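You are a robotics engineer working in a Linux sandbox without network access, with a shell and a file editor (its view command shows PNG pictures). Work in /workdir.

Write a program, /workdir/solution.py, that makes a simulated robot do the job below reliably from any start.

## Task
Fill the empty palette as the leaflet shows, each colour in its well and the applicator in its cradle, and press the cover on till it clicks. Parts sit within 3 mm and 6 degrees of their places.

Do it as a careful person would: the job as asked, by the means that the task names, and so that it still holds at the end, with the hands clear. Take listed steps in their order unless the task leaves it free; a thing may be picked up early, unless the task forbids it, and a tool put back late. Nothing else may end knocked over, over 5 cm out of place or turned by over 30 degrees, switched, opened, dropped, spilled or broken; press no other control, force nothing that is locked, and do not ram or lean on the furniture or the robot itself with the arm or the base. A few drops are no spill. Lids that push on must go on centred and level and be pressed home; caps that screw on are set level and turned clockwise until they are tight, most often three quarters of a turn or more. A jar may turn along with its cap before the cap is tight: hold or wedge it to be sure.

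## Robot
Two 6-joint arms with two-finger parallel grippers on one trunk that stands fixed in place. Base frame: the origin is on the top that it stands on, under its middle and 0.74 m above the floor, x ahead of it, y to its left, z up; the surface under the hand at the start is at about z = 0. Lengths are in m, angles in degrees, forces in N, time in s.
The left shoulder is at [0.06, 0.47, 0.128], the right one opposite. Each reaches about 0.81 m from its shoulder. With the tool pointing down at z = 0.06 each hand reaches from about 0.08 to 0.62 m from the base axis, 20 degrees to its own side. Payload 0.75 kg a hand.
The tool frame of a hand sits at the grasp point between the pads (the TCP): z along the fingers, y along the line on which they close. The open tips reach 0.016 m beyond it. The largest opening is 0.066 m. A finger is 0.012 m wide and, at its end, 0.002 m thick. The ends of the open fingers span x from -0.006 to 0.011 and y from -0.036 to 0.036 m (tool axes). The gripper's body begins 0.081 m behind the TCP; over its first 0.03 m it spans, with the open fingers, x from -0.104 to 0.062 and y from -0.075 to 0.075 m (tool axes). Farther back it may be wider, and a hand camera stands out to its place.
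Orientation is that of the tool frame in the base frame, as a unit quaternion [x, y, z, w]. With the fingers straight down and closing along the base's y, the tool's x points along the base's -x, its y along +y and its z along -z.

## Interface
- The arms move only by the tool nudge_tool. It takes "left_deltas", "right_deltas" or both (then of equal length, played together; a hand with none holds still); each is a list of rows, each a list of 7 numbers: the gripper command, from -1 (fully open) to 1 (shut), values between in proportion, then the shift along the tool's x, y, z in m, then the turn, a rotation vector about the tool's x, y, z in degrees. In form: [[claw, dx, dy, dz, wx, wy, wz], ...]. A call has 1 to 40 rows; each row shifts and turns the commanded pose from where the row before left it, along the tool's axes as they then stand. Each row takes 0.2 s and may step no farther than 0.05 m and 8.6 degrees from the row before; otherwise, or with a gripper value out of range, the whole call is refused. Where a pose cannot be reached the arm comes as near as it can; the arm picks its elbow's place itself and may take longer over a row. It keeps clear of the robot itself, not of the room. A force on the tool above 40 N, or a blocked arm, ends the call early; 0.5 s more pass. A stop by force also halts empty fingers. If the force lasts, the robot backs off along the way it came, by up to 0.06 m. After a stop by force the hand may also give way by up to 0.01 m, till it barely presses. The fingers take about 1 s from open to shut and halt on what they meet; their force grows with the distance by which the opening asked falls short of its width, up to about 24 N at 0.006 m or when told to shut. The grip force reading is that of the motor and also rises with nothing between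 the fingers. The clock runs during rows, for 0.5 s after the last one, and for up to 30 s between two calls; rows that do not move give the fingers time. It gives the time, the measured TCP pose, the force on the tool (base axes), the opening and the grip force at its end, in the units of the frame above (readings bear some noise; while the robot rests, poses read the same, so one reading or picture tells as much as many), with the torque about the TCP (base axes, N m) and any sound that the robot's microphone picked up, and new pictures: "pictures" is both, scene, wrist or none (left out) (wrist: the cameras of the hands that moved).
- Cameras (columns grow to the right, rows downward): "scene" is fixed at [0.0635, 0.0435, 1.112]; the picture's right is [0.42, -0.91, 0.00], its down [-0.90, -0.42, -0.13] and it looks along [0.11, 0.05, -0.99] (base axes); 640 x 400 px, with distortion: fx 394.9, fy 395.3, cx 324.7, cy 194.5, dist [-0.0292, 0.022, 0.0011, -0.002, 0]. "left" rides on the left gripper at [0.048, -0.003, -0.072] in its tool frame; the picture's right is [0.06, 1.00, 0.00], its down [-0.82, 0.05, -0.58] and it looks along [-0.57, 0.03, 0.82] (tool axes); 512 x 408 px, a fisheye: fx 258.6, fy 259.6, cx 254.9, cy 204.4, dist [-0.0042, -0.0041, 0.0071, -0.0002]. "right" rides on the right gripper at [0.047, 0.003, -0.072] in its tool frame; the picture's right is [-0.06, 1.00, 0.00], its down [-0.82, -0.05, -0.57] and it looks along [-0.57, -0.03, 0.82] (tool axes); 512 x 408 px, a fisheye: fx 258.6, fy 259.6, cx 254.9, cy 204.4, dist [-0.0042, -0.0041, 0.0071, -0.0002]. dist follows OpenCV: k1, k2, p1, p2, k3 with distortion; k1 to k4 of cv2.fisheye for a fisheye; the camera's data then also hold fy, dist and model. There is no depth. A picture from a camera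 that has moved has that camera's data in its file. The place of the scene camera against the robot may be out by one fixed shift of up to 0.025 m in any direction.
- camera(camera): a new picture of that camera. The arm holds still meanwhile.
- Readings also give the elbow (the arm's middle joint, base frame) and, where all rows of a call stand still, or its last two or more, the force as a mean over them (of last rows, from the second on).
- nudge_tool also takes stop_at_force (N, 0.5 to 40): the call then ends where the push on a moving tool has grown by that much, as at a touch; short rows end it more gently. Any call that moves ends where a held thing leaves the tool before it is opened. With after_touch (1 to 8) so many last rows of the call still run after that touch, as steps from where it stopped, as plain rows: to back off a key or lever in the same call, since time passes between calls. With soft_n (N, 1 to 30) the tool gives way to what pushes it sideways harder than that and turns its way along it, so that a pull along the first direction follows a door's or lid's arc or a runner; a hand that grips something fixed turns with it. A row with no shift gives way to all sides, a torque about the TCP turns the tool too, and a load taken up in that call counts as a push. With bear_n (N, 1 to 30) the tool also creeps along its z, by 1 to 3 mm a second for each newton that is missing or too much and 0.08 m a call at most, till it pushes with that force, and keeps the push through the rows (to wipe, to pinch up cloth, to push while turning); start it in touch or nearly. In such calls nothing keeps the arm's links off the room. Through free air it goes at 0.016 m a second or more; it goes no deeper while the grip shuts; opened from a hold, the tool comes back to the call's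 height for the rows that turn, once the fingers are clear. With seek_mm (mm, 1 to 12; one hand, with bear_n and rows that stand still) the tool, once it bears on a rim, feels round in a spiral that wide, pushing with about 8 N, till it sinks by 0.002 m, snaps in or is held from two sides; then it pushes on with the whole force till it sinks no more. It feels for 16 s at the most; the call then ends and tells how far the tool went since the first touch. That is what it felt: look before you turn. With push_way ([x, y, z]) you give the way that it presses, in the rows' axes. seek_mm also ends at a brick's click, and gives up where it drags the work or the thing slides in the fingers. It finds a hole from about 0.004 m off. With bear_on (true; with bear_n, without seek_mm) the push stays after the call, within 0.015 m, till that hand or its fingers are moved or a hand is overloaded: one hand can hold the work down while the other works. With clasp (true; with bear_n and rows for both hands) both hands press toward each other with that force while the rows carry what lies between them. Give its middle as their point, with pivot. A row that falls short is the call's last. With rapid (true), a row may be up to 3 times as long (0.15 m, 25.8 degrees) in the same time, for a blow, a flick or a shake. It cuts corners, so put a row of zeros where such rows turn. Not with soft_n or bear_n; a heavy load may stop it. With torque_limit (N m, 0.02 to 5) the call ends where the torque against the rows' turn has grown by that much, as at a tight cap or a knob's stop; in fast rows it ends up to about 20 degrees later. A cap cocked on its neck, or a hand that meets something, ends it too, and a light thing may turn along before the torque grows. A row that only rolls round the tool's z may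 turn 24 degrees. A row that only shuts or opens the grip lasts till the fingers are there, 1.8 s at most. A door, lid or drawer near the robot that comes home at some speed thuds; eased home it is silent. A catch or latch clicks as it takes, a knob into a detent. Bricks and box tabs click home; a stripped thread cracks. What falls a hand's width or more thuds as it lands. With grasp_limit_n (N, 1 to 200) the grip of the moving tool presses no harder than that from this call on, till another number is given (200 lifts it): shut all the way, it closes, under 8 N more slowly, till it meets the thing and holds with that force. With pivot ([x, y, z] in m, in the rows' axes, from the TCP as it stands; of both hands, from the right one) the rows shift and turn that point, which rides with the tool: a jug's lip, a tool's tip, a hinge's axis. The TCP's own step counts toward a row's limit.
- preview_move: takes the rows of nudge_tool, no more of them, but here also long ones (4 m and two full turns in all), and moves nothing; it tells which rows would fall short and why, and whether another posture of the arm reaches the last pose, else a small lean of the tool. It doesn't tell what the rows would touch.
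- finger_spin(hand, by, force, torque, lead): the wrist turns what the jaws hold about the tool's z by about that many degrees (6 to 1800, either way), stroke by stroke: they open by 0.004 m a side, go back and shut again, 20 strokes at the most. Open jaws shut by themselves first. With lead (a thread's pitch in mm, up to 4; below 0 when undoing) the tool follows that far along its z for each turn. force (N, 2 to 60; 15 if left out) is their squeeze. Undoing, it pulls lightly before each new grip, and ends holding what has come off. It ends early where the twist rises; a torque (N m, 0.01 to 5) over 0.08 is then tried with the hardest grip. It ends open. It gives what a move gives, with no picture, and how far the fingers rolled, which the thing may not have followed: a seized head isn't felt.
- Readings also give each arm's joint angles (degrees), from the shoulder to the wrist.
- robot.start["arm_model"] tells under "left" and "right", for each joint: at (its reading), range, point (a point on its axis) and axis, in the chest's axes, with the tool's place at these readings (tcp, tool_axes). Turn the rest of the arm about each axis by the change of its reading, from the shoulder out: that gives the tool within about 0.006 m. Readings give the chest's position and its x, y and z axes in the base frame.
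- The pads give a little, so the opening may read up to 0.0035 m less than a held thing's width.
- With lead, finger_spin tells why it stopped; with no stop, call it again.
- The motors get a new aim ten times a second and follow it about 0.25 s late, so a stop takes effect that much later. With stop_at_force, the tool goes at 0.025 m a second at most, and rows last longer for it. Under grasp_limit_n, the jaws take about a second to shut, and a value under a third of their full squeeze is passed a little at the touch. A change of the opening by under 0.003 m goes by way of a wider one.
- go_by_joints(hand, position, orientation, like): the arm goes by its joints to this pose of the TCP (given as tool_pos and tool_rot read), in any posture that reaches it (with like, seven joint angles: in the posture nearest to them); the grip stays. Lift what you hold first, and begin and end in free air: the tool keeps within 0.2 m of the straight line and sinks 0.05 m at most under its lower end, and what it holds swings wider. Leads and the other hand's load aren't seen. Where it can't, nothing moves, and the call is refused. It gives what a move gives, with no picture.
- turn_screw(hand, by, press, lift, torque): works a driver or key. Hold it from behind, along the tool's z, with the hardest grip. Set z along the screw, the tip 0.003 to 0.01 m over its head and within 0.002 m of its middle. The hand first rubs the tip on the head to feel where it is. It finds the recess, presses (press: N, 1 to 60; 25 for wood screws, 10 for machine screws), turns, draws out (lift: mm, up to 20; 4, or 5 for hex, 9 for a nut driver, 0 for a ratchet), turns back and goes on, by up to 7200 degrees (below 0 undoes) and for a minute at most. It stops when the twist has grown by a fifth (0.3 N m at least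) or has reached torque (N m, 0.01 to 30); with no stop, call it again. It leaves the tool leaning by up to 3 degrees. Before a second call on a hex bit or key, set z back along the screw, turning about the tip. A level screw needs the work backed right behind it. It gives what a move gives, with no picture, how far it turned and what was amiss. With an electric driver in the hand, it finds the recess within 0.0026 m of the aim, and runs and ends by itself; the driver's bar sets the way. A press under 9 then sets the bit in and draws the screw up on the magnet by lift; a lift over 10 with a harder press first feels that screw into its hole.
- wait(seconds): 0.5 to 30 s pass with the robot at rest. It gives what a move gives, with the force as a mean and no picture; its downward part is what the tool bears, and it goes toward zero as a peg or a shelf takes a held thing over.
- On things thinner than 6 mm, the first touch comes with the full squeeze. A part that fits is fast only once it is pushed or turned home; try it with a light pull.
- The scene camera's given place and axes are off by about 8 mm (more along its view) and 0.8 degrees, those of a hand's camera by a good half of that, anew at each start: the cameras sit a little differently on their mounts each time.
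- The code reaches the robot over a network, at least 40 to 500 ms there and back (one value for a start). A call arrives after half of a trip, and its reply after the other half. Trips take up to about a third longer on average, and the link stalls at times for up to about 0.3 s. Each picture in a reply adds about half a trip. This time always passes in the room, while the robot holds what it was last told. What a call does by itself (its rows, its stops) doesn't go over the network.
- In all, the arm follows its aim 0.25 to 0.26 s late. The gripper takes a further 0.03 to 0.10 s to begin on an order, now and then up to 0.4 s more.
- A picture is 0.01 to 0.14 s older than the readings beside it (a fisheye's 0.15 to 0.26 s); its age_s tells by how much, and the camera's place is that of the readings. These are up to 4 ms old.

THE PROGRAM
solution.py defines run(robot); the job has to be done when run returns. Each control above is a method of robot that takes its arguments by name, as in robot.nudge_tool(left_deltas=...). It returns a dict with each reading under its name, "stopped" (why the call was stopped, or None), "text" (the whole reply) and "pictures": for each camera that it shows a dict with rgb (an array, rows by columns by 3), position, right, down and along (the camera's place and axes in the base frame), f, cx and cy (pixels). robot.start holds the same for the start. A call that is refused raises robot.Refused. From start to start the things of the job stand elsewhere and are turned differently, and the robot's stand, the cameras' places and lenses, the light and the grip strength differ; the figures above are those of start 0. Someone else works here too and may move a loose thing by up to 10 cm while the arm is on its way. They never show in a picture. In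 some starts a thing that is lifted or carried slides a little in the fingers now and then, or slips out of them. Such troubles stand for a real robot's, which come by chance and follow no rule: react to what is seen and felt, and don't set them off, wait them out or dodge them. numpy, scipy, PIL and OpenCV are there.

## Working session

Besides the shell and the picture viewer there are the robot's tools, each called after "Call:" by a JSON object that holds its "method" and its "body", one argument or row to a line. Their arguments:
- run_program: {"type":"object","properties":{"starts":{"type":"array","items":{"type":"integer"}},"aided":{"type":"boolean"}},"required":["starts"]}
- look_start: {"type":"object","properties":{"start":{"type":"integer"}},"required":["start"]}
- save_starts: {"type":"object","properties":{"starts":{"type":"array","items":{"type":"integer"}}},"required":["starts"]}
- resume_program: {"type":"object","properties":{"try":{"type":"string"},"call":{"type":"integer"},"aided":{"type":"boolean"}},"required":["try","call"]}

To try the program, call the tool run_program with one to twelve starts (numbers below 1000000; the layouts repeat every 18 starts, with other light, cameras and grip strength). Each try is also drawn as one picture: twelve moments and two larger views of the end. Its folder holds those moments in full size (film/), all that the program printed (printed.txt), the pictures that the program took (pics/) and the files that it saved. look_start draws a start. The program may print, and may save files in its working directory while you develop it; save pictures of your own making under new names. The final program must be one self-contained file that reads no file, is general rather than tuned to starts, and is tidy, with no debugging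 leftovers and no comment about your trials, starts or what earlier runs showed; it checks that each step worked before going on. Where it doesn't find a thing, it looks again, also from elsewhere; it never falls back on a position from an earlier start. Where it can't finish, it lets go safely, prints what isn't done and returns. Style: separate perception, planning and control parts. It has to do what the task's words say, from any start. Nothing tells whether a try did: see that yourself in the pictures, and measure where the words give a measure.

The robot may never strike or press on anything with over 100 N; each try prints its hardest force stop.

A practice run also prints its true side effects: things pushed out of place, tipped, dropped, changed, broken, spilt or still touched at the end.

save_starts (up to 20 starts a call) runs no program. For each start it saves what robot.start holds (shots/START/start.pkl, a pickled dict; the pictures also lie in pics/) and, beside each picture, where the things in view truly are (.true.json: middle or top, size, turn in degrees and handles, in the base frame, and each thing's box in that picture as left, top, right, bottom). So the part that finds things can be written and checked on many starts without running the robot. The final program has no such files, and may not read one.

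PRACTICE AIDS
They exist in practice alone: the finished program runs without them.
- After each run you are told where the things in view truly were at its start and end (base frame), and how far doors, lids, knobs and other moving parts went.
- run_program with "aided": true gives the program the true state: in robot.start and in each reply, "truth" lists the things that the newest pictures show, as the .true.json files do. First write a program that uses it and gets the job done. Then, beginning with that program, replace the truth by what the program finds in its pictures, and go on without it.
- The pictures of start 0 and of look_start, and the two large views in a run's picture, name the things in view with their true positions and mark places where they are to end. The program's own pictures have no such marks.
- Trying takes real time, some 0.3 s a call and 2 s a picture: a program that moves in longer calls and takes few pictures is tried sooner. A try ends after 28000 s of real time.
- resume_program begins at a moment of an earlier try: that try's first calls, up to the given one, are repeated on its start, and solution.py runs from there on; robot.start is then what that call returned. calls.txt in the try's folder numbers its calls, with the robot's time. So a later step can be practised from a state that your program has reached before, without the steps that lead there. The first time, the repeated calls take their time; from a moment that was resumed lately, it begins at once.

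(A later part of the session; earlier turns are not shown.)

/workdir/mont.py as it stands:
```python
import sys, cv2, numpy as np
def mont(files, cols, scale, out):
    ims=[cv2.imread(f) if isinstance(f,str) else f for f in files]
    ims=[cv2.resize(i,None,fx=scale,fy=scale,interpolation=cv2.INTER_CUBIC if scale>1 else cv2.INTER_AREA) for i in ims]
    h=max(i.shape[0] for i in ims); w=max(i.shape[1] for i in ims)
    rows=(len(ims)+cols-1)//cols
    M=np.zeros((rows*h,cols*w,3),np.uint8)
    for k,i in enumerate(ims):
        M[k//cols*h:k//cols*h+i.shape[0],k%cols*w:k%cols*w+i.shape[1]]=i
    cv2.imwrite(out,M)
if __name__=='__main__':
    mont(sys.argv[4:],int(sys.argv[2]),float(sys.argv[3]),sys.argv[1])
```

```bash
cd /workdir; cat src/b_see.py; cat dev.py; cat t1.py
```

```text
# ----------------------------------------------------------------------------------------------
# Perception: pictures and edges
# ----------------------------------------------------------------------------------------------

def sample(image, pixels):
    grid = np.asarray(pixels, np.float32)
    shape = grid.shape[:-1]
    if grid.size == 0:
        return np.zeros(shape + image.shape[2:], image.dtype)
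    grid = grid.reshape(-1, shape[-1] if shape else 1, 2)
    values = cv2.remap(image, grid[..., 0], grid[..., 1], cv2.INTER_LINEAR)
    return values.reshape(shape + image.shape[2:])


class Picture:
    """A hand camera's picture, the camera's pose and a mask of what the hand leaves in view."""

    def __init__(self, shot, pose):
        self.rgb = cv2.GaussianBlur(shot["rgb"].astype(np.float32), (0, 0), 0.5)
        self.grey = self.rgb.mean(2)
        self.pose = pose
        self.focal = np.array([shot["f"], shot["fy"]], float)
        self.middle = np.array([shot["cx"], shot["cy"]], float)
        self.lens = np.r_[np.asarray(shot["dist"], float)[3::-1], 1.0]
        self.clear = np.zeros(self.grey.shape, np.float32)
        cv2.circle(self.clear, tuple(self.middle.astype(int).tolist()), int(shot["f"]), 1.0, -1)
        self.clear[:3] = self.clear[-3:] = self.clear[:, :3] = self.clear[:, -3:] = 0

    @property
    def eye(self):
        return self.pose[:3, 3]

    def pixels(self, points):
        local = (np.asarray(points, float) - self.eye) @ self.pose[:3, :3]
        radius = norm(local[..., :2], axis=-1, keepdims=True) + 1e-12
        angle = np.minimum(np.arctan2(radius, local[..., 2:]), 1.9)
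        bent = angle * np.polyval(self.lens, angle ** 2)
        return self.middle + self.focal * local[..., :2] * bent / radius

    def rays(self, pixels):
        plane = (np.asarray(pixels, float) - self.middle) / self.focal
        bent = norm(plane, axis=-1, keepdims=True) + 1e-12
        angle = bent
        for _ in range(4):
            angle = bent / np.polyval(self.lens, angle ** 2)
        return np.concatenate([plane / bent * np.sin(angle), np.cos(angle)], -1) @ self.pose[:3, :3].T

    def shows(self, pixels):
        return sample(self.clear, pixels) > 0.99

    def colours(self, points):
        """Colours at these points, NaN where they are out of view."""
        pixels = self.pixels(points)
        return np.where(self.shows(pixels)[..., None], sample(self.rgb, pixels), np.nan)

    def hide(self, points, margin=4, convex=True):
        outline = np.round(self.pixels(points)).astype(np.int32)
        outline = cv2.convexHull(outline) if convex else outline
        cv2.fillPoly(self.clear, [outline], 0.0)
        cv2.polylines(self.clear, [outline], True, 0.0, 2 * margin)

    def hide_fingers(self, tool, opening):
        corners = np.array(FINGER_OUTLINE) + [0, opening / 2, 0]
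        outline = np.vstack([along(a, b, np.arange(8) / 8)
                             for a, b in zip(corners, np.roll(corners, -1, 0))])
        for side in (1, -1):
            self.hide(carry(tool, outline * [1, side, 1]), convex=False)

    def chart(self, frame, half, step):
        """The x-y plane of frame seen square on: colours, where they are valid, and the points."""
        x, y = np.meshgrid(*(np.arange(-h, h + step / 2, step) for h in half))
        points = carry(frame, np.stack([x, y, 0 * x], -1))
        pixels = self.pixels(points)
        return sample(self.rgb, pixels), self.shows(pixels), points


def meet_plane(frame, eye, rays, z):
    """Where rays from eye meet the planes at height z of frame, as x and y in that frame."""
    origin = (eye - frame[:3, 3]) @ frame[:3, :3]
    ways = rays @ frame[:3, :3]
    return origin[:2] + ways[:, :2] * ((z - origin[2]) / ways[:, 2])[:, None]


def first_edges(picture, starts, ends, signal=None, share=0.3, floor=3.0):
    """The first marked edge on each line from starts to ends (pixels), and which lines have one.

    With a signal image an edge is a rise of it; without, any change of colour.
    """
    count = int(np.clip(2 * norm(ends - starts, axis=1).max(), 8, 160))
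    step = (ends - starts) / count
    path = starts[:, None] + np.arange(count + 1)[None, :, None] * step[:, None]
    half = 0.6 * unit(step)[:, None]
    if signal is None:
        change = norm(sample(picture.rgb, path + half) - sample(picture.rgb, path - half), axis=2) / 1.7
    else:
        change = sample(signal, path + half) - sample(signal, path - half)
    change = change * np.logical_and.accumulate(picture.shows(path), axis=1)
    before, here, after = change[:, :-2], change[:, 1:-1], change[:, 2:]
    least = np.maximum(share * change.max(1, keepdims=True), floor)
    peaks = (here >= before) & (here > after) & (here > least) & (after != 0)
    line, index = np.arange(len(starts)), peaks.argmax(1)
    a, b, c = before[line, index], here[line, index], after[line, index]
    place = index + 1 + np.clip(0.5 * (a - c) / np.minimum(a - 2 * b + c, -1e-6), -0.5, 0.5)
    return starts + place[:, None] * step, peaks.any(1)


def locate_camera_on_hand(shots, opening, nominal):
    """The camera's pose in the tool frame, from the outline of the fingers in its pictures."""
    picture = Picture({**shots[0], "rgb": np.max([s["rgb"] for s in shots], 0)}, nominal)
    shares = np.linspace(0, 1, 14)
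    edges = [(along(a, b, shares) + [0, opening / 2, 0]) * [1, side, 1]
             for side in (1, -1) for a, b in FINGER_EDGES]
    inner = np.repeat([[0.002, side * (opening / 2 + 0.005), 0.0] for side in (1, -1)], 3 * len(shares), 0)
    points = np.vstack(edges)
    tangents = np.vstack([np.gradient(picture.pixels(edge), axis=0) for edge in edges])
    normals = unit(tangents[:, ::-1] * [1, -1])
    normals *= np.sign(np.sum((picture.pixels(points) - picture.pixels(inner)) * normals, 1))[:, None]

    shifts = np.array(list(product(np.arange(-0.018, 0.0181, 0.0015), repeat=3)))
    pixels = picture.pixels(points[None] - shifts[:, None])
    shade = np.log(picture.grey + 10)
    contrast = sample(shade, pixels + 3 * normals) - sample(shade, pixels - 3 * normals)
    picture.pose = shifted(nominal, shifts[np.minimum(contrast, 0.8).sum(1).argmax()])

    for reach in (5, 3):
        start, pixels = picture.pose, picture.pixels(points)
        found, valid = first_edges(picture, pixels - reach * normals, pixels + reach * normals,
                                   picture.grey, share=0.8)

        def misfit(x):
            picture.pose = start @ twist(x)
            return np.sum((picture.pixels(points) - found) * normals, 1)[valid]

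        _, error, _ = robust_fit(misfit, [0.01] * 3 + [0.002] * 3, (2, 1, 0.5, 0.5))
    return picture.pose if np.sum(np.abs(error) < 1) > 0.6 * len(points) else None


# ----------------------------------------------------------------------------------------------
# Perception: pans and wells
# ----------------------------------------------------------------------------------------------

def disc_outline(picture, frame, radius, span, signal=None, count=40):
    """Rays to the edge of the disc around frame's origin, sought within span times its radius.

    Also gives how much of that edge should be in view.
    """
    starts, rim, ends = (picture.pixels(carry(frame, ring(count) * radius * s)) for s in (span[0], 1, span[1]))
    found, valid = first_edges(picture, starts, ends, signal)
    return picture.rays(found[valid]), np.mean(picture.shows(starts) & picture.shows(rim))


@dataclass
class Disc:
    """A pan's top or an empty well as one picture shows it."""
    centre: np.ndarray
    support: float
    colour: np.ndarray = None
    surround: np.ndarray = None
    distance: float = 0.0


def fit_disc(picture, frame, spread, radius=POWDER_RADIUS, spans=((0.15, 1.7), (0.6, 1.35), (0.78, 1.22))):
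    """Move frame onto the disc near its origin; spread is the prior deviation of the pose."""
    pixel = norm(frame[:3, 3] - picture.eye) / picture.focal[0]
    for span in spans:
        rays, _ = disc_outline(picture, frame, radius, span)
        if len(rays) < 12:
            return frame, 0.0

        def misfit(x):
            return norm(meet_plane(frame @ twist(x), picture.eye, rays, 0.0), axis=1) - radius

        wide = 0.15 * radius * (span[1] - span[0])
        x, error, _ = robust_fit(misfit, spread, np.geomspace(wide, max(0.25 * wide, 0.4 * pixel), 4))
        frame = frame @ twist(x)
    return frame, np.sum(np.abs(error) < max(0.9 * pixel, 0.0005)) / 40


def measure_disc(picture, centre, height_spread):
    """The level disc of a pan's size near centre, or None."""
    frame, support = fit_disc(picture, rigid(None, centre), [0.01, 0.01, height_spread, 1e-4, 1e-4, 1e-4])
    inside = picture.colours(carry(frame, np.vstack([ring(12) * r for r in (0.003, 0.006, 0.009)])))
    around = picture.colours(carry(frame, ring(32) * 0.034 - PAN_HEIGHT * UP))
    inside, around = inside[~np.isnan(inside[:, 0])], around[~np.isnan(around[:, 0])]
    if support < 0.45 or len(inside) < 24 or len(around) < 8:
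        return None
    colour = np.median(inside, 0)
    if np.percentile(norm(inside - colour, axis=1), 75) > 8 + 0.14 * norm(colour):
        return None
    return Disc(frame[:3, 3], support, colour, np.median(around, 0), norm(frame[:3, 3] - picture.eye))


def roundness(image, valid, radius):
    """How strongly each pixel is ringed by an edge at this radius (pixels) around a plain middle."""
    shade = np.log(cv2.GaussianBlur(image, (0, 0), 0.7) + 25)
    gx, gy = (cv2.Sobel(shade, cv2.CV_32F, *order, scale=1 / 8) for order in ((1, 0), (0, 1)))
    size = valid.shape[::-1]
    valid = cv2.erode(valid.astype(np.float32), np.ones((5, 5), np.uint8))

    def fetch(values, offset):
        return cv2.warpAffine(values, np.c_[np.eye(2), -offset], size)

    rims = []
    for way in ring(16)[:, :2]:
        edge = norm(gx * np.float32(way[0]) + gy * np.float32(way[1]), axis=2) * valid
        rims.append(np.max([fetch(edge, way * radius * s) for s in (0.9, 1.0, 1.12)], 0))
    core = cv2.getStructuringElement(cv2.MORPH_ELLIPSE, (int(0.6 * radius) * 2 + 1,) * 2).astype(np.float32)
    busy = cv2.filter2D(np.sqrt(np.sum(gx ** 2 + gy ** 2, 2)), -1, core / core.sum())
    return (np.sort(rims, 0)[2:8].mean(0) - busy) * valid


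def peaks_of(score, least, apart):
    best = cv2.dilate(score, np.ones((2 * apart + 1,) * 2, np.uint8))
    rows, columns = np.nonzero((score == best) & (score > least))
    order = np.argsort(-score[rows, columns])[:60]
    return list(zip(rows[order], columns[order]))


def find_discs(picture, around, reach):
    """All pans and wells that the picture shows within reach of a point on the table."""
    step = 0.0015
    image, valid, points = picture.chart(flat(*around[:2], 0, 0.015), (reach, reach), step)
    valid &= norm(points[..., :2] - picture.eye[:2], axis=2) < 2.2 * picture.eye[2]
    discs = []
    for place in peaks_of(roundness(image, valid, POWDER_RADIUS / step), 0.012, 8):
        disc = measure_disc(picture, points[place], 0.002)
        if disc and all(norm(disc.centre - other.centre) > 0.02 for other in discs):
            discs.append(disc)
    return discs


def find_palette(picture, discs):
    """The palette's level pose from the lattice that its wells or pans form, or None."""
    centres = np.array([disc.centre[:2] for disc in discs]).reshape(-1, 2)
    best, best_score = None, 0.0
    for first, second in product(centres, repeat=2):
        if not 0.040 < norm(second - first) < 0.052:
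            continue
        for well in WELLS[np.arange(12) % 4 < 3]:
            pose = flat(*first, heading(second - first)) @ flat(*-well[:2], 0)
            for limit in (0.012, 0.009):
                apart = norm(carry(pose, WELLS)[:, None, :2] - centres, axis=2)
                hit = apart.min(1) < limit
                if hit.sum() < 7:
                    break
                model, seen = (p[:, 0] + 1j * p[:, 1] for p in (WELLS[hit], centres[apart.argmin(1)[hit]]))
                turn = np.angle(np.vdot(model - model.mean(), seen - seen.mean()))
                origin = seen.mean() - model.mean() * np.exp(1j * turn)
                pose = flat(origin.real, origin.imag, turn)
            else:
                score = np.sum(1 - (apart.min(1)[hit] / 0.012) ** 2)
                if hit.reshape(3, 4).any(0).all() and hit.reshape(3, 4).any(1).all() and score > best_score:
                    best, best_score = pose, score
    if best is None:
        return None
    options = [best, best @ flat(0, 2 * WELLS[4, 1], np.pi)]
    likeness = [cradle_likeness(picture, option) for option in options]
    return options[int(np.argmax(likeness))] if abs(likeness[0] - likeness[1]) > 0.15 else None


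def cradle_likeness(picture, palette):
    """The share of the strip where the cradle would be that has the deck's colour."""
    between = (WELLS.reshape(3, 4, 3)[:2, :3] + WELLS.reshape(3, 4, 3)[1:, 1:]).reshape(-1, 3) / 2
    strip = [(x, y, 0) for x in np.linspace(-0.088, 0.088, 23) for y in (-0.0645, -0.070, -0.074)]
    deck, strip = (picture.colours(carry(palette, np.array(p) + DECK_Z * UP)) for p in (between, strip))
    deck, strip = deck[~np.isnan(deck[:, 0])], strip[~np.isnan(strip[:, 0])]
    if len(deck) == 0 or len(strip) < 20:
        return np.nan
    ratio = np.log((strip + 5) / (np.median(deck, 0) + 5))
    return np.mean((np.abs(ratio[:, 0] - ratio[:, 2]) < 0.07) & (np.abs(ratio[:, 1]) < 0.3))


def fit_palette(picture, guess, filled):
    """The palette's pose near guess from the outlines of its wells and pans, or None.

    filled tells for each well whether it holds a pan. Also gives the fit's information matrix.
    """
    tops = WELLS + np.where(filled, FLOOR_Z + PAN_HEIGHT, (FLOOR_Z + DECK_Z) / 2)[:, None] * UP
    pose = guess
    for span, scales in (((0.1, 1.9), (4e-3, 2e-3, 1e-3)), ((0.45, 1.4), (1e-3, 6e-4, 4e-4)),
                         ((0.65, 1.25), (4e-4, 3e-4, 3e-4))):
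        outlines = [disc_outline(picture, pose @ rigid(None, top), POWDER_RADIUS, span,
                                 None if full else picture.grey) for top, full in zip(tops, filled)]
        rays = np.vstack([outline[0] for outline in outlines])
        owner = np.repeat(np.arange(12), [len(outline[0]) for outline in outlines])
        if len(rays) < 50:
            return None

        def misfit(x):
            moved = pose @ twist(x)

            def beyond(z, radius):
                return norm(meet_plane(moved, picture.eye, rays, z) - WELLS[owner, :2], axis=1) - radius

            well = np.maximum(beyond(FLOOR_Z, INLAY_RADIUS), beyond(DECK_Z, WELL_RADIUS))
            return np.where(filled[owner], beyond(FLOOR_Z + PAN_HEIGHT, POWDER_RADIUS), well)

        x, error, information = robust_fit(misfit, [0.02] * 3 + [0.1] * 3, np.repeat(scales, 2))
        pose = pose @ twist(x)
    in_view = np.array([outline[1] for outline in outlines])
    support = np.bincount(owner, np.abs(error) < 0.0011, 12) / 40
    expected = in_view > 0.6
    if expected.sum() < 3 or np.mean(support[expected] > 0.45 * in_view[expected]) < 0.8:
        return None
    return pose, information

import os
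os.environ['OMP_NUM_THREADS']='1';os.environ['OPENBLAS_NUM_THREADS']='1'
import glob,pickle,sys,time,json
import numpy as np
np.set_printoptions(precision=4, suppress=True, linewidth=200)
exec(compile(''.join(open(f).read() for f in sorted(glob.glob('/workdir/src/[a-y]_*.py'))),'sol','exec'))
from mont import mont
def camT(p): return rigid(np.array([p['right'],p['down'],p['along']],float).T,p['position'])
def toolT(r,h): return rigid(Rotation.from_quat(r[h+'_tool_rot']).as_matrix(),r[h+'_tool_pos'])
def show(pic,pts=(),scale=1,col=(0,0,255),mask=True):
    im=pic.rgb[...,::-1].copy()
    if mask: im[pic.clear<.5]=im[pic.clear<.5]*.6+[50,0,0]
    im=cv2.resize(im.astype(np.uint8),None,fx=scale,fy=scale,interpolation=cv2.INTER_CUBIC)
    for q in np.reshape(pts,(-1,2)):
        if np.isfinite(q).all(): cv2.circle(im,tuple(np.round((q+.5)*scale-.5).astype(int).tolist()),1,col,-1)
    return cv2.rotate(im,cv2.ROTATE_180)
from dev import *
ims=[]
for run in ('004_start1','004_start12'):
    L=pickle.load(open(f'runs/{run}/log.pkl','rb'))
    TT={t['name']:t for t in L[0]['r']['truth']};t=TT['empty palette'];Tp=flat(*t['centre'][:2],np.radians(t['yaw']))
    for h in('left','right'):
        E=[e for e in L[1:] if e['tag']=='survey' and e['h']==h]
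        r=E[0]['r'];nom=inv(toolT(r,h))@camT(r['pictures'][h]);t0=time.time()
        X=locate_camera_on_hand([e['r']['pictures'][h] for e in E[:3]],r[h+'_opening'],nom);print(run,h,np.round((X-nom)[:3,3]*1e3,1),np.degrees(untwist(inv(nom)@X)[3:]).round(2),time.time()-t0)
        for e in E+[e for e in L[1:] if e['tag']=='pal' and e['h']==h][:2]:
            r=e['r'];T=toolT(r,h);pic=Picture(r['pictures'][h],T@X);pic.hide_fingers(T,r[h+'_opening']);t0=time.time()
            D=find_discs(pic,pic.eye+.1*pic.pose[:3,2],0.4);t1=time.time();P=find_palette(pic,D);t2=time.time();F=None if P is None else fit_palette(pic,P,np.zeros(12,bool))
            print(' ',e['tag'],len(D),None if P is None else untwist(inv(Tp)@P).round(3),None if F is None else untwist(inv(Tp)@F[0]).round(3),round(t1-t0,2),round(t2-t1,2),round(time.time()-t2,2))
            if run=='004_start1':ims.append(show(pic,[pic.pixels(d.centre+ring(16)*.014) for d in D]))
mont(ims[:12],4,1,'v/a.png')
```

```bash
cd /workdir; cat explib.py; cat e2.py; cat geo.py; cat mont.py truth.py
```

```text
import numpy as np, pickle, time, math
from scipy.spatial.transform import Rotation as Rot
np.set_printoptions(precision=4, suppress=True, linewidth=200)
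LOG=[]
def strip(r):
    o={k:v for k,v in r.items() if k!='pictures'}
    o['pictures']={c:dict(p) for c,p in (r.get('pictures') or {}).items()}
    return o
def dump():
    pickle.dump(LOG,open('log.pkl','wb'))
def pose(r,h):
    return np.array(r[h+'_tool_pos']),Rot.from_quat(r[h+'_tool_rot']).as_matrix()
def down(yaw=0,tilt=0):
    R0=np.diag([-1.,1,-1])
    return Rot.from_euler('z',yaw,degrees=True).as_matrix()@Rot.from_euler('y',-tilt,degrees=True).as_matrix()@R0
def rows_to(p0,R0,p1,R1,claw,step=0.03,ang=8.0):
    rv=Rot.from_matrix(R0.T@R1).as_rotvec()
    n=max(1,int(np.ceil(np.linalg.norm(p1-p0)/step)),int(np.ceil(np.degrees(np.linalg.norm(rv))/ang)))
    rows=[];R=R0.copy();dR=Rot.from_rotvec(rv/n).as_matrix()
    for i in range(n):
        d=R.T@((p1-p0)/n)
        rows.append([claw,*map(float,d),*map(float,np.degrees(rv/n))]);R=R@dR
    return rows
class Arm:
    def __init__(s,robot,h):
        s.robot=robot;s.h=h;s.p,s.R=pose(robot.start,h);s.claw=-1;s.r=robot.start
    def go(s,p,R=None,claw=None,pic=None,tag='',step=0.03,hold=0,**kw):
        if claw is not None:s.claw=claw
        p=np.array(p,float);R=s.R if R is None else R
        rows=rows_to(s.p,s.R,p,R,s.claw,step)+[[s.claw,0,0,0,0,0,0]]*hold
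        if pic:kw['pictures']=pic
        r=s.robot.nudge_tool(**{s.h+'_deltas':rows},**kw)
        s.p,s.R,s.r=p,R,r
        mp,mR=pose(r,s.h)
        LOG.append(dict(tag=tag,h=s.h,cp=p,cR=R,r=strip(r)))
        print(tag,s.h,'t',r['t'],'cmd',p,'err mm',np.round((mp-p)*1e3,1),'rot',np.round(np.degrees(Rot.from_matrix(mR@R.T).as_rotvec()),1),'F',r[s.h+'_wrist_force'],'op',r[s.h+'_opening'],r['stopped'])
        return r
def run(robot):
    LOG.append(dict(tag='start',r=strip(robot.start)))
    rng=np.random.default_rng(1)
    T={t['name']:t for t in robot.start['truth']}
    c=np.array(T['empty palette']['centre'])
    A=Arm(robot,'right');L=Arm(robot,'left')
    A.go([0.30,-0.45,0.25],down())
    for x,y,z,yaw,t in [(0.16,0.22,0.25,-60,-10),(0.2,0.36,0.25,-20,-10),(0.36,0.36,0.27,0,-10),(0.36,0.2,0.27,0,-10),(0.50,0.34,0.25,0,0),(0.25,0.06,0.25,-40,-5)]:
        L.go([x,y,z],down(yaw,t),hold=3,pic='wrist',tag='survey')
    for arm,sy in((L,0.47),(A,-0.47)):
        sh=np.array([0.06,sy,0]);d=c-sh;az=np.degrees(np.arctan2(d[1],d[0]));u=np.r_[d[:2]/np.hypot(*d[:2]),0]
        for k in range(12):
            z=rng.uniform(0.07,0.16);yaw=az+rng.uniform(-60,60);tilt=rng.uniform(0,15)
            p=c+rng.uniform(-0.04,0.04,3)*[1,1,0];p[2]=z
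            r=np.hypot(*(p-sh)[:2])
            if r>0.57: p-=u*(r-0.57);yaw=az+rng.uniform(-30,30)
            arm.go(p,down(yaw,tilt),hold=3,pic='wrist',tag='pal')
        p0=arm.p.copy();p0[2]=0.08
        for k in range(4):
            arm.go(p0+rng.uniform(-0.03,0.03,3)-0.03*u,down(az,5),tag='big')
            for j in range(3): arm.go(arm.p,tag='hold')
        for k in range(12):
            arm.go(arm.p+rng.uniform(-0.004,0.004,3),tag='small',hold=1)
        arm.go([0.30,sy*0.95,0.25],down(),tag='park')
        if arm is L:
            for x,y,z,yaw,t in [(0.2,-0.22,0.25,50,-10),(0.33,-0.3,0.25,0,-10),(0.36,-0.08,0.25,0,0)]:
                A.go([x,y,z],down(yaw,t),hold=3,pic='wrist',tag='survey')
    dump()
import numpy as np, cv2, pickle, json
from scipy.spatial.transform import Rotation as Rot
from scipy.optimize import least_squares
np.set_printoptions(precision=4, suppress=True, linewidth=200)
def camT(p):
    T=np.eye(4);R=np.array([p['right'],p['down'],p['along']],float).T
    u,_,v=np.linalg.svd(R);T[:3,:3]=u@v;T[:3,3]=p['position'];return T
def proj(p,X):
    X=np.asarray(X,float);x,y,z=X[...,0],X[...,1],X[...,2];k=p['dist']
    r=np.hypot(x,y)+1e-12;t=np.arctan2(r,z);t2=t*t
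    d=t*(1+t2*(k[0]+t2*(k[1]+t2*(k[2]+t2*k[3]))))/r
    return np.stack([p['f']*x*d+p['cx'],p['fy']*y*d+p['cy']],-1)
def rays(p,uv):
    uv=np.asarray(uv,float);x=(uv[...,0]-p['cx'])/p['f'];y=(uv[...,1]-p['cy'])/p['fy'];k=p['dist']
    d=np.hypot(x,y)+1e-12;t=d.copy()
    for _ in range(6):
        t2=t*t;t=d/(1+t2*(k[0]+t2*(k[1]+t2*(k[2]+t2*k[3]))))
    s=np.sin(t)/d
    return np.stack([x*s,y*s,np.cos(t)],-1)
def ap(T,X): return np.asarray(X)@T[:3,:3].T+T[:3,3]
def se3(v):
    T=np.eye(4);T[:3,:3]=Rot.from_rotvec(v[3:]).as_matrix();T[:3,3]=v[:3];return T
def planar(x,y,yaw,z=0): return se3([x,y,z,0,0,np.radians(yaw)])
def toolT(r,h):
    T=np.eye(4);T[:3,:3]=Rot.from_quat(r[h+'_tool_rot']).as_matrix();T[:3,3]=r[h+'_tool_pos'];return T
inv=np.linalg.inv
def rectify(p,Tcam,z,xr,yr,res):
    xs=np.arange(xr[0],xr[1],res);ys=np.arange(yr[1],yr[0],-res)
    X,Y=np.meshgrid(xs,ys);P=np.stack([X,Y,np.full_like(X,z)],-1)
    uv=proj(p,ap(inv(Tcam),P)).astype(np.float32)
    return cv2.remap(p['rgb'],uv[...,0],uv[...,1],cv2.INTER_CUBIC)
J6=[0,1,3,4,5,6]
class Kin:
    def __init__(s,start,h):
        m=start['arm_model'][h];C=np.eye(4);C[:3,:3]=np.array(start['chest axes']).T;C[:3,3]=start['chest position']
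        s.q0=np.radians(m['at'])[J6];s.pt=ap(C,np.array(m['point'])[J6]);a=np.array(m['axis'])[J6]@C[:3,:3].T;s.ax=a/np.linalg.norm(a,axis=1)[:,None]
        T=np.eye(4);u,_,v=np.linalg.svd(np.array(m['tool_axes']).T);T[:3,:3]=u@v;T[:3,3]=m['tcp'];s.T0=C@T
    def fk(s,q,jac=False):
        T=np.eye(4);A=[];P=[]
        for i in range(6):
            A.append(T[:3,:3]@s.ax[i]);P.append(ap(T,s.pt[i]))
            M=np.eye(4);M[:3,:3]=Rot.from_rotvec(s.ax[i]*(q[i]-s.q0[i])).as_matrix();M[:3,3]=s.pt[i]-M[:3,:3]@s.pt[i];T=T@M
        T=T@s.T0
        if jac:
            A=np.array(A);P=np.array(P);return T,np.vstack([np.cross(A,T[:3,3]-P).T,A.T]),P
        return T
    def ik(s,T,q):
        q=np.array(q,float)
        for _ in range(20):
            F,J,_=s.fk(q,True);e=np.r_[T[:3,3]-F[:3,3],Rot.from_matrix(T[:3,:3]@F[:3,:3].T).as_rotvec()]
            q+=np.linalg.solve(J.T@J+1e-6*np.eye(6),J.T@e)
            if np.abs(e).max()<1e-7:break
        return q
def samp(img,uv):
    uv=np.asarray(uv,np.float32);sh=uv.shape[:-1];m=uv.reshape(-1,sh[-1],2) if len(sh)>1 else uv[None]
    o=cv2.remap(img,m[...,0],m[...,1],cv2.INTER_LINEAR,borderMode=cv2.BORDER_REPLICATE)
    return o.reshape(sh+img.shape[2:])
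def edge_search(g,uv,n,reach,minc=6):
    s=np.arange(-reach,reach+.01,.5)
    pr=samp(g,uv[:,None]+s[None,:,None]*n[:,None])
    d=(pr[:,2:]-pr[:,:-2]);s=s[1:-1]
    k=np.argmax(d*np.exp(-.5*(s/reach)**2),1);i=np.arange(len(k));kk=np.clip(k,1,len(s)-2)
    a,b,c=d[i,kk-1],d[i,kk],d[i,kk+1]
    off=s[kk]+.5*np.clip(.5*(a-c)/np.minimum(a-2*b+c,-1e-6),-1,1)
    ok=(k==kk)&(b>minc)&(uv[:,0]>3)&(uv[:,1]>3)&(uv[:,0]<g.shape[1]-4)&(uv[:,1]<g.shape[0]-4)
    return off,ok,b
class S: pass
def gn(res,x,scale=.4,n=5,eps=1e-6,lam=1e-3):
    x=np.array(x,float)
    for _ in range(n):
        r=res(x);J=np.stack([(res(x+eps*e)-r)/eps for e in np.eye(len(x))],1)
        w=1/(1+(r/scale)**2)
        H=J.T@(J*w[:,None]);x-=np.linalg.solve(H+lam*np.eye(len(x)),J.T@(w*r))
    s=S();s.x=x;s.fun=res(x);s.H=H;return s
import sys, cv2, numpy as np
def mont(files, cols, scale, out):
    ims=[cv2.imread(f) if isinstance(f,str) else f for f in files]
    ims=[cv2.resize(i,None,fx=scale,fy=scale,interpolation=cv2.INTER_CUBIC if scale>1 else cv2.INTER_AREA) for i in ims]
    h=max(i.shape[0] for i in ims); w=max(i.shape[1] for i in ims)
    rows=(len(ims)+cols-1)//cols
    M=np.zeros((rows*h,cols*w,3),np.uint8)
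    for k,i in enumerate(ims):
        M[k//cols*h:k//cols*h+i.shape[0],k%cols*w:k%cols*w+i.shape[1]]=i
    cv2.imwrite(out,M)
if __name__=='__main__':
    mont(sys.argv[4:],int(sys.argv[2]),float(sys.argv[3]),sys.argv[1])
import json,glob,pickle
def truth(s):
    T={}
    for c in ('scene','left','right'):
        for t in json.load(open(f'shots/{s}/pics/000_{c}.true.json'))['things']:
            T[t['name']]=t
    return T
def start(s): return pickle.load(open(f'shots/{s}/start.pkl','rb'))
if __name__=='__main__':
  names=set()
  for s in range(18):
    T=truth(s); d=start(s)
    names|=set(T)
    print('---',s, 'cam',d['pictures']['scene']['position'],d['pictures']['scene']['f'],'L',d['left_tool_pos'],'R',d['right_tool_pos'], 'wf',d['pictures']['left']['f'],d['pictures']['right']['f'])
    for n,t in T.items():
        if 'pan' not in n: print('   ',n,t['centre'],t['size'],t['yaw'],t['foot_top_z'], {k:v for k,v in t.items() if k not in('name','centre','size','yaw','foot_top_z','box','tilt')})
    print('    ',' '.join(f"{n.split()[0]}({t['centre'][0]:.2f},{t['centre'][1]:.2f})" for n,t in T.items() if 'pan' in n))
  print(names)
```

View /workdir/start0/pics/000_scene.png

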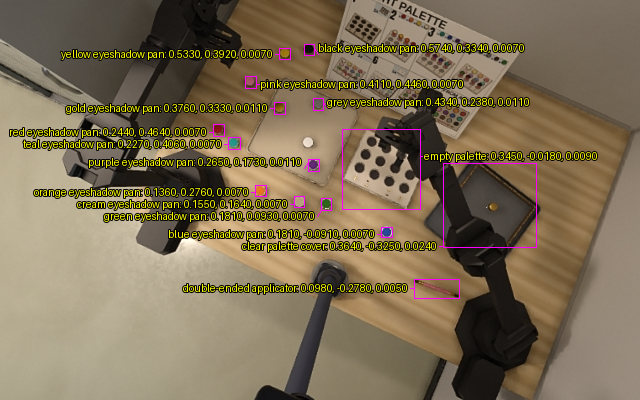

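```bash
cd /workdir; python truth.py | cut -c1-330 | head -120; cat shots/0/pics/000_scene.true.json | head -c 1500
```

```text
--- 0 cam [0.0635 0.0435 1.112 ] 394.9 L [0.3542, 0.4531, 0.2606] R [0.3504, -0.0234, 0.2067] wf 258.6 258.6
    empty palette [0.345, -0.018, 0.009] [0.2, 0.164, 0.017] -90.0 [0.0, 0.017] {}
    double-ended applicator [0.098, -0.278, 0.005] [0.13, 0.009, 0.009] 95.0 [0.0, 0.009] {}
    clear palette cover [0.364, -0.325, 0.024] [0.2, 0.164, 0.04] -104.0 [0.004, 0.044] {}
     cream(0.15,0.16) yellow(0.53,0.39) orange(0.14,0.28) red(0.24,0.46) pink(0.41,0.45) purple(0.27,0.17) blue(0.18,-0.09) teal(0.23,0.41) green(0.18,0.09) brown(0.47,-0.00) grey(0.43,0.24) black(0.57,0.33) gold(0.38,0.33)
--- 1 cam [-0.0625 -0.1345  1.0754] 473.6 L [0.266, 0.3239, 0.3394] R [0.3945, -0.4699, 0.2017] wf 258.6 258.6
    empty palette [0.345, -0.068, 0.009] [0.2, 0.164, 0.017] -90.0 [0.0, 0.017] {}
    double-ended applicator [0.111, -0.231, 0.005] [0.13, 0.009, 0.009] 61.0 [0.0, 0.009] {}
    clear palette cover [0.385, -0.369, 0.024] [0.2, 0.164, 0.04] -94.0 [0.004, 0.044] {}
    palette cover tray [0.357, -0.368, 0.005] [0.24, 0.25, 0.01] -94.0 [0.0, 0.01] {}
     cream(0.16,0.00) yellow(0.38,0.11) orange(0.24,0.40) red(0.35,0.39) pink(0.26,0.25) purple(0.25,0.12) blue(0.06,0.18) teal(0.31,0.29) green(0.16,0.36) brown(0.17,0.16) grey(0.44,0.17) black(0.52,0.36)
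--- 2 cam [-0.0116  0.0116  1.0477] 526.4 L [0.3272, 0.2612, 0.2913] R [0.3465, -0.0563, 0.2084] wf 258.6 258.6
    empty palette [0.362, -0.086, 0.009] [0.2, 0.164, 0.017] 6.0 [0.0, 0.017] {}
    double-ended applicator [0.149, -0.23, 0.005] [0.13, 0.009, 0.009] 172.0 [0.0, 0.009] {}
    clear palette cover [0.377, -0.351, 0.024] [0.2, 0.164, 0.04] -88.0 [0.004, 0.044] {}
     cream(0.27,0.23) yellow(0.61,0.25) orange(0.44,0.18) red(0.54,0.27) pink(0.48,0.37) purple(0.38,0.09) blue(0.18,0.13) teal(0.16,0.07) green(0.24,0.37) brown(0.16,0.23) grey(0.10,0.20) black(0.25,0.15) gold(0.38,0.28)
--- 3 cam [-0.0891  0.2395  1.3758] 506.6 L [0.3269, 0.1321, 0.208] R [0.3254, -0.1357, 0.2493] wf 258.6 258.6
    empty palette [0.345, -0.068, 0.009] [0.2, 0.164, 0.017] -90.0 [0.0, 0.017] {}
    double-ended applicator [0.181, -0.034, 0.005] [0.13, 0.009, 0.009] -96.0 [0.0, 0.009] {}
    clear palette cover [0.333, -0.357, 0.024] [0.2, 0.164, 0.04] -98.0 [0.004, 0.044] {}
     cream(0.27,0.30) yellow(0.44,0.23) orange(0.16,0.25) red(0.35,0.41) pink(0.16,0.16) purple(0.23,-0.10) blue(0.20,-0.16) teal(0.40,0.17) green(0.47,-0.07) brown(0.28,0.23) grey(0.17,0.08) black(0.56,0.16) white(0.32,0.16)
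--- 4 cam [-0.09    0.1433  1.0522] 428.5 L [0.301, 0.3775, 0.2382] R [0.286, -0.0038, 0.2075] wf 258.6 258.6
    empty palette [0.247, -0.021, 0.009] [0.2, 0.164, 0.017] -85.0 [0.0, 0.017] {}
    double-ended applicator [0.248, -0.272, 0.009] [0.13, 0.009, 0.009] -90.0 [0.004, 0.013] {}
    clear palette cover [0.373, -0.272, 0.024] [0.2, 0.164, 0.04] -90.0 [0.004, 0.044] {}
     cream(0.19,0.22) yellow(0.46,0.07) orange(0.21,0.43) red(0.54,0.26) pink(0.39,0.08) purple(0.12,0.21) blue(0.44,0.28) teal(0.35,0.41) green(0.40,-0.10) brown(0.16,0.14) grey(0.38,0.47) black(0.06,0.18) gold(0.38,0.33)
--- 5 cam [-0.095   0.0838  1.056 ] 420.0 L [0.32, 0.4805, 0.2692] R [0.2867, 0.0095, 0.2075] wf 258.6 258.6
    empty palette [0.221, -0.034, 0.009] [0.2, 0.164, 0.017] 175.0 [0.0, 0.017] {}
    double-ended applicator [0.067, -0.206, 0.005] [0.13, 0.009, 0.009] -66.0 [0.0, 0.009] {}
    clear palette cover [0.317, -0.284, 0.024] [0.2, 0.164, 0.04] -89.0 [0.004, 0.044] {}
     cream(0.14,0.21) yellow(0.22,0.34) orange(0.07,0.21) red(0.25,0.28) pink(0.52,0.31) purple(0.12,0.15) blue(0.37,-0.01) teal(0.21,0.20) green(0.24,0.41) brown(0.32,0.17) grey(0.42,0.01) black(0.30,0.09) white(0.27,0.21)
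--- 6 cam [-0.0898 -0.1804  1.3719] 526.4 L [0.3618, 0.2085, 0.2088] R [0.3348, -0.1071, 0.2082] wf 258.6 258.6
    empty palette [0.345, -0.068, 0.009] [0.2, 0.164, 0.017] -90.0 [0.0, 0.017] {}
    double-ended applicator [0.135, -0.153, 0.005] [0.13, 0.009, 0.009] -123.0 [0.0, 0.009] {}
    clear palette cover [0.351, -0.371, 0.024] [0.2, 0.164, 0.04] -91.0 [0.004, 0.044] {}
     cream(0.55,0.23) yellow(0.36,0.41) orange(0.45,0.20) red(0.62,0.28) pink(0.44,0.25) purple(0.23,-0.02) blue(0.16,0.37) teal(0.09,0.13) green(0.18,0.04) brown(0.18,0.26) grey(0.24,0.20) black(0.47,0.01) white(0.32,0.16)
--- 7 cam [0.0733 0.0081 1.102 ] 393.2 L [0.3868, 0.3811, 0.2318] R [0.2861, -0.0167, 0.2293] wf 258.6 258.6
    empty palette [0.345, -0.068, 0.009] [0.2, 0.164, 0.017] -90.0 [0.0, 0.017] {}
    double-ended applicator [0.138, -0.16, 0.005] [0.13, 0.009, 0.009] -54.0 [0.0, 0.009] {}
    clear palette cover [0.366, -0.365, 0.024] [0.2, 0.164, 0.04] -83.0 [0.004, 0.044] {}
     cream(0.21,0.36) yellow(0.26,0.42) orange(0.35,0.34) red(0.04,0.15) pink(0.17,0.16) purple(0.44,0.17) blue(0.39,0.40) teal(0.38,0.09) green(0.10,0.21) brown(0.61,0.19) grey(0.61,0.26) black(0.24,0.17) gold(0.38,0.28)
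--- 8 cam [0.0601 0.0679 1.0594] 396.9 L [0.3117, 0.2799, 0.3295] R [0.3951, -0.4696, 0.2021] wf 258.6 258.6
    empty palette [0.311, -0.058, 0.009] [0.2, 0.164, 0.017] 19.0 [0.0, 0.017] {}
    double-ended applicator [0.145, -0.233, 0.005] [0.13, 0.009, 0.009] 159.0 [0.0, 0.009] {}
    clear palette cover [0.377, -0.324, 0.024] [0.2, 0.164, 0.04] -91.0 [0.004, 0.044] {}
    palette cover tray [0.349, -0.324, 0.005] [0.24, 0.25, 0.01] -91.0 [0.0, 0.01] {}
     cream(0.37,0.39) yellow(0.59,0.16) orange(0.29,0.23) red(0.44,0.15) pink(0.48,-0.09) purple(0.26,0.10) blue(0.27,0.30) teal(0.56,0.28) green(0.28,0.38) brown(0.23,0.40) grey(0.14,0.05) black(0.12,0.10)
--- 9 cam [ 0.1199 -0.0848  1.058 ] 404.4 L [0.3475, 0.3248, 0.2932] R [0.2868, -0.0143, 0.2076] wf 258.6 258.6
    empty palette [0.368, -0.053, 0.009] [0.2, 0.164, 0.017] -17.0 [0.0, 0.017] {}
    double-ended applicator [0.124, -0.199, 0.005] [0.13, 0.009, 0.009] -119.0 [0.0, 0.009] {}
    clear palette cover [0.392, -0.301, 0.024] [0.2, 0.164, 0.04] -92.0 [0.004, 0.044] {}
     cream(0.12,-0.03) yellow(0.57,0.17) orange(0.54,0.25) red(0.59,0.26) pink(0.32,0.35) purple(0.31,0.42) blue(0.27,0.16) teal(0.38,0.39) green(0.21,-0.08) brown(0.12,0.25) grey(0.17,0.19) black(0.15,0.07) white(0.32,0.16)
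--- 10 cam [-0.1231  0.1412  1.0326] 370.2 L [0.377, 0.371, 0.2822] R [0.3454, -0.0628, 0.2071] wf 258.6 258.6
    empty palette [0.345, -0.068, 0.009] [0.2, 0.164, 0.017] -90.0 [0.0, 0.017] {}
    double-ended applicator [0.155, -0.268, 0.005] [0.13, 0.009, 0.009] 80.0 [0.0, 0.009] {}
    clear palette cover [0.37, -0.33, 0.024] [0.2, 0.164, 0.04] -92.0 [0.004, 0.044] {}
     cream(0.17,0.24) yellow(0.52,0.33) orange(0.44,0.28) red(0.34,0.40) pink(0.41,0.18) purple(0.20,0.08) blue(0.20,-0.16) teal(0.39,0.40) green(0.06,0.10) brown(0.18,0.15) grey(0.44,0.35) black(0.59,0.27) gold(0.38,0.28)
--- 11 cam [-0.2106  0.0357  1.3866] 526.4 L [0.3738, 0.3304, 0.2553] R [0.3441, -0.0705, 0.2366] wf 258.6 258.6
    empty palette [0.345, -0.068, 0.009] [0.2, 0.164, 0.017] -90.0 [0.0, 0.017] {}
    double-ended applicator [0.165, -0.18, 0.005] [0.13, 0.009, 0.009] -141.0 [0.0, 0.009] {}
    clear palette cover [0.364, -0.364, 0.024] [0.2, 0.164, 0.04] -87.0 [0.004, 0.044] {}
     cream(0.56,0.31) yellow(0.20,0.02) orange(0.12,0.25) red(0.56,0.20) pink(0.46,0.33) purple(0.25,0.22) blue(0.43,0.16) teal(0.31,0.41) green(0.47,0.03) brown(0.24,0.38) grey(0.25,0.15) black(0.19,0.15) gold(0.38,0.28)
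--- 12 cam [ 0.0939 -0.1175  1.0705] 521.6 L [0.3205, 0.3248, 0.2986] R [0.2864, 0.0123, 0.2105] wf 258.6 258.6
    empty palette [0.384, -0.049, 0.009] [0.2, 0.164, 0.017] 178.0 [0.0, 0.017] {}
    double-ended applicator [0.195, -0.109, 0.005] [0.13, 0.009, 0.009] 48.0 [0.0, 0.009] {}
    clear palette cover [0.362, -0.345, 0.024] [0.2, 0.164, 0.04] -83.0 [0.004, 0.044] {}
     cream(0.48,0.33) yellow(0.59,0.20) orange(0.32,0.28) red(0.24,0.17) pink(0.23,0.04) purple(0.41,0.15) blue(0.40,0.36) teal(0.26,0.22) green(0.26,0.36) brown(0.17,0.14) grey(0.08,0.22) black(0.07,0.14) white(0.32,0.16)
--- 13 cam [-0.0659 -0.0018  0.6304] 325.6 L [0.3153, 0.2747, 0.2338] R [0.2871, 0.0061, 0.2067] wf 258.6 258.6
    empty palette [0.345, -0.068, 0.009] [0.2, 0.164, 0.017] -90.0 [0.0, 0.017] {}
    double-ended applicator [0.196, -0.108, 0.005] [0.13, 0.009, 0.009] 121.0 [0.0, 0.009] {}
    clear palette cover [0.341, -0.366, 0.024] [0.2, 0.164, 0.04] -93.0 [0.004, 0.044] {}
     cream(0.60,0.34) yellow(0.47,-0.17) orange(0.43,0.38) red(0.57,0.19) pink(0.57,0.26) purple(0.36,0.10) blue(0.24,0.10) teal(0.43,0.17) green(0.35,0.21) brown(0.13,0.21) grey(0.48,0.01) black(0.27,0.28) gold(0.38,0.28)
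--- 14 cam [-0.3005  0.5098  0.4988] 526.4 L [0.2887, 0.2057, 0.3032] R [0.3456, -0.0637, 0.208] wf 258.6 258.6
    empty palette [0.37, -0.071, 0.009] [0.2, 0.164, 0.017] -3.0 [0.0, 0.017] {}
    double-ended applicator [0.161, -0.085, 0.005] [0.13, 0.009, 0.009] -80.0 [0.0, 0.009] {}
    clear palette cover [0.346, -0.368, 0.024] [0.2, 0.164, 0.04] -96.0 [0.004, 0.044] {}
     cream(0.25,0.36) yellow(0.64,0.26) orange(0.37,0.15) red(0.15,0.23) pink(0.07,0.17) purple(0.26,0.09) blue(0.31,0.29) teal(0.17,0.14) green(0.23,0.02) brown(0.16,0.02) grey(0.53,0.26) black(0.42,0.37) white(0.32,0.16)
--- 15 cam [-0.4704 -0.5852  0.4318] 456.7 L [0.2842, 0.3554, 0.2786] R [0.3948, -0.4691, 0.2023] wf 258.6 258.6
    empty palette [0.345, -0.018, 0.009] [0.2, 0.164, 0.017] -90.0 [0.0, 0.017] {}
    double-ended applicator [0.219, -0.005, 0.005] [0.13, 0.009, 0.009] 104.0 [0.0, 0.009] {}
    clear palette cover [0.336, -0.295, 0.024] [0.2, 0.164, 0.04] -95.0 [0.004, 0.044] {}
    palette cover tray [0.309, -0.293, 0.005] [0.24, 0.25, 0.01] -95.0 [0.0, 0.01] {}
     cream(0.14,0.33) yellow(0.59,0.29) orange(0.15,0.09) red(0.46,0.07) pink(0.57,0.23) purple(0.10,0.21) blue(0.52,0.35) teal(0.24,0.22) green(0.44,0.44) brown(0.09,0.34) grey(0.42,0.17) black(0.16,0.15)
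--- 16 cam [7.760e-02 4.000e-04 1.032e+00] 526.4 L [0.3442, 0.4399, 0.2568] R [0.2867, 0.0115, 0.2077] wf 258.6 258.6
    empty palette [0.304, -0.057, 0.009] [0.2, 0.164, 0.017] -164.0 [0.0, 0.017] {}
    double-ended applicator [0.251, -0.372, 0.009] [0.13, 0.009, 0.009] -90.0 [0.004, 0.013] {}
    clear palette cover [0.358, -0.331, 0.024] [0.2, 0.164, 0.04] -84.0 [0.004, 0.044] {}
     cream(0.64,0.24) yellow(0.46,-0.03) orange(0.38,0.12) red(0.47,0.36) pink(0.56,0.38) purple(0.36,0.36) blue(0.22,0.40) teal(0.52,0.20) green(0.31,0.26) brown(0.29,0.09) grey(0.13,0.06) black(0.17,0.16) white(0.32,0.16)
--- 17 cam [-0.0979 -0.0168  1.0328] 440.3 L [0.3948, 0.248, 0.2096] R [0.3361, -0.1021, 0.2085] wf 258.6 258.6
    empty palette [0.293, -0.062, 0.009] [0.2, 0.164, 0.017] -100.0 [0.0, 0.017] {}
    double-ended applicator [0.12, -0.313, 0.005] [0.13, 0.009, 0.009] 123.0 [0.0, 0.009] {}
    clear palette cover [0.362, -0.371, 0.024] [0.2, 0.164, 0.04] -91.0 [0.004, 0.044] {}
     cream(0.36,0.15) yellow(0.29,0.11) orange(0.24,0.09) red(0.46,-0.11) pink(0.15,0.11) purple(0.12,-0.16) blue(0.43,0.10) teal(0.45,0.37) green(0.48,0.02) brown(0.14,0.35) grey(0.58,0.20) black(0.09,0.29) gold(0.38,0.28)
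{'white eyeshadow pan', 'cream eyeshadow pan', 'brown eyeshadow pan', 'grey eyeshadow pan', 'palette cover tray', 'clear palette cover', 'blue eyeshadow pan', 'purple eyeshadow pan', 'teal eyeshadow pan', 'green eyeshadow pan', 'empty palette', 'orange eyeshadow pan', 'double-ended applicator', 'yellow eyeshadow pan', 'gold eyes
{"time_s": 0.0, "things": [{"name": "empty palette", "centre": [0.345, -0.018, 0.009], "size": [0.2, 0.164, 0.017], "yaw": -90.0, "tilt": 0, "foot_top_z": [0.0, 0.017], "box": [342, 129, 420, 209]}, {"name": "cream eyeshadow pan", "centre": [0.155, 0.164, 0.007], "size": [0.03, 0.03, 0.013], "yaw": 169.0, "tilt": 0, "foot_top_z": [0.0, 0.013], "box": [294, 196, 304, 207]}, {"name": "yellow eyeshadow pan", "centre": [0.533, 0.392, 0.007], "size": [0.03, 0.03, 0.013], "yaw": 122.0, "tilt": 0, "foot_top_z": [0.0, 0.013], "box": [279, 48, 290, 59]}, {"name": "orange eyeshadow pan", "centre": [0.136, 0.276, 0.007], "size": [0.03, 0.03, 0.013], "yaw": -74.0, "tilt": 0, "foot_top_z": [0.0, 0.013], "box": [255, 185, 266, 196]}, {"name": "red eyeshadow pan", "centre": [0.244, 0.464, 0.007], "size": [0.03, 0.03, 0.013], "yaw": -34.0, "tilt": 0, "foot_top_z": [0.0, 0.013], "box": [213, 124, 224, 136]}, {"name": "pink eyeshadow pan", "centre": [0.411, 0.446, 0.007], "size": [0.03, 0.03, 0.013], "yaw": -162.0, "tilt": 0, "foot_top_z": [0.0, 0.013], "box": [245, 76, 256, 88]}, {"name": "purple eyeshadow pan", "centre": [0.265, 0.173, 0.011], "size": [0.03, 0.03, 0.013], "yaw": -164.0, "tilt": 0, "foot_top_z": [0.004, 0.017], "box": [308, 159, 319, 171]}, {"name": "blue eyeshadow pan", "centre": [0.181, -0.091, 0.007], "size": [0.03, 0.03, 0.013], "yaw": -37.0, "tilt": 0, "foot_top_z": [0.0, 0.013], "box": [381, 227, 392, 237]}, {"name": "teal eyeshadow pan", "centre":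 [0.227, 0.406, 0.007]
```

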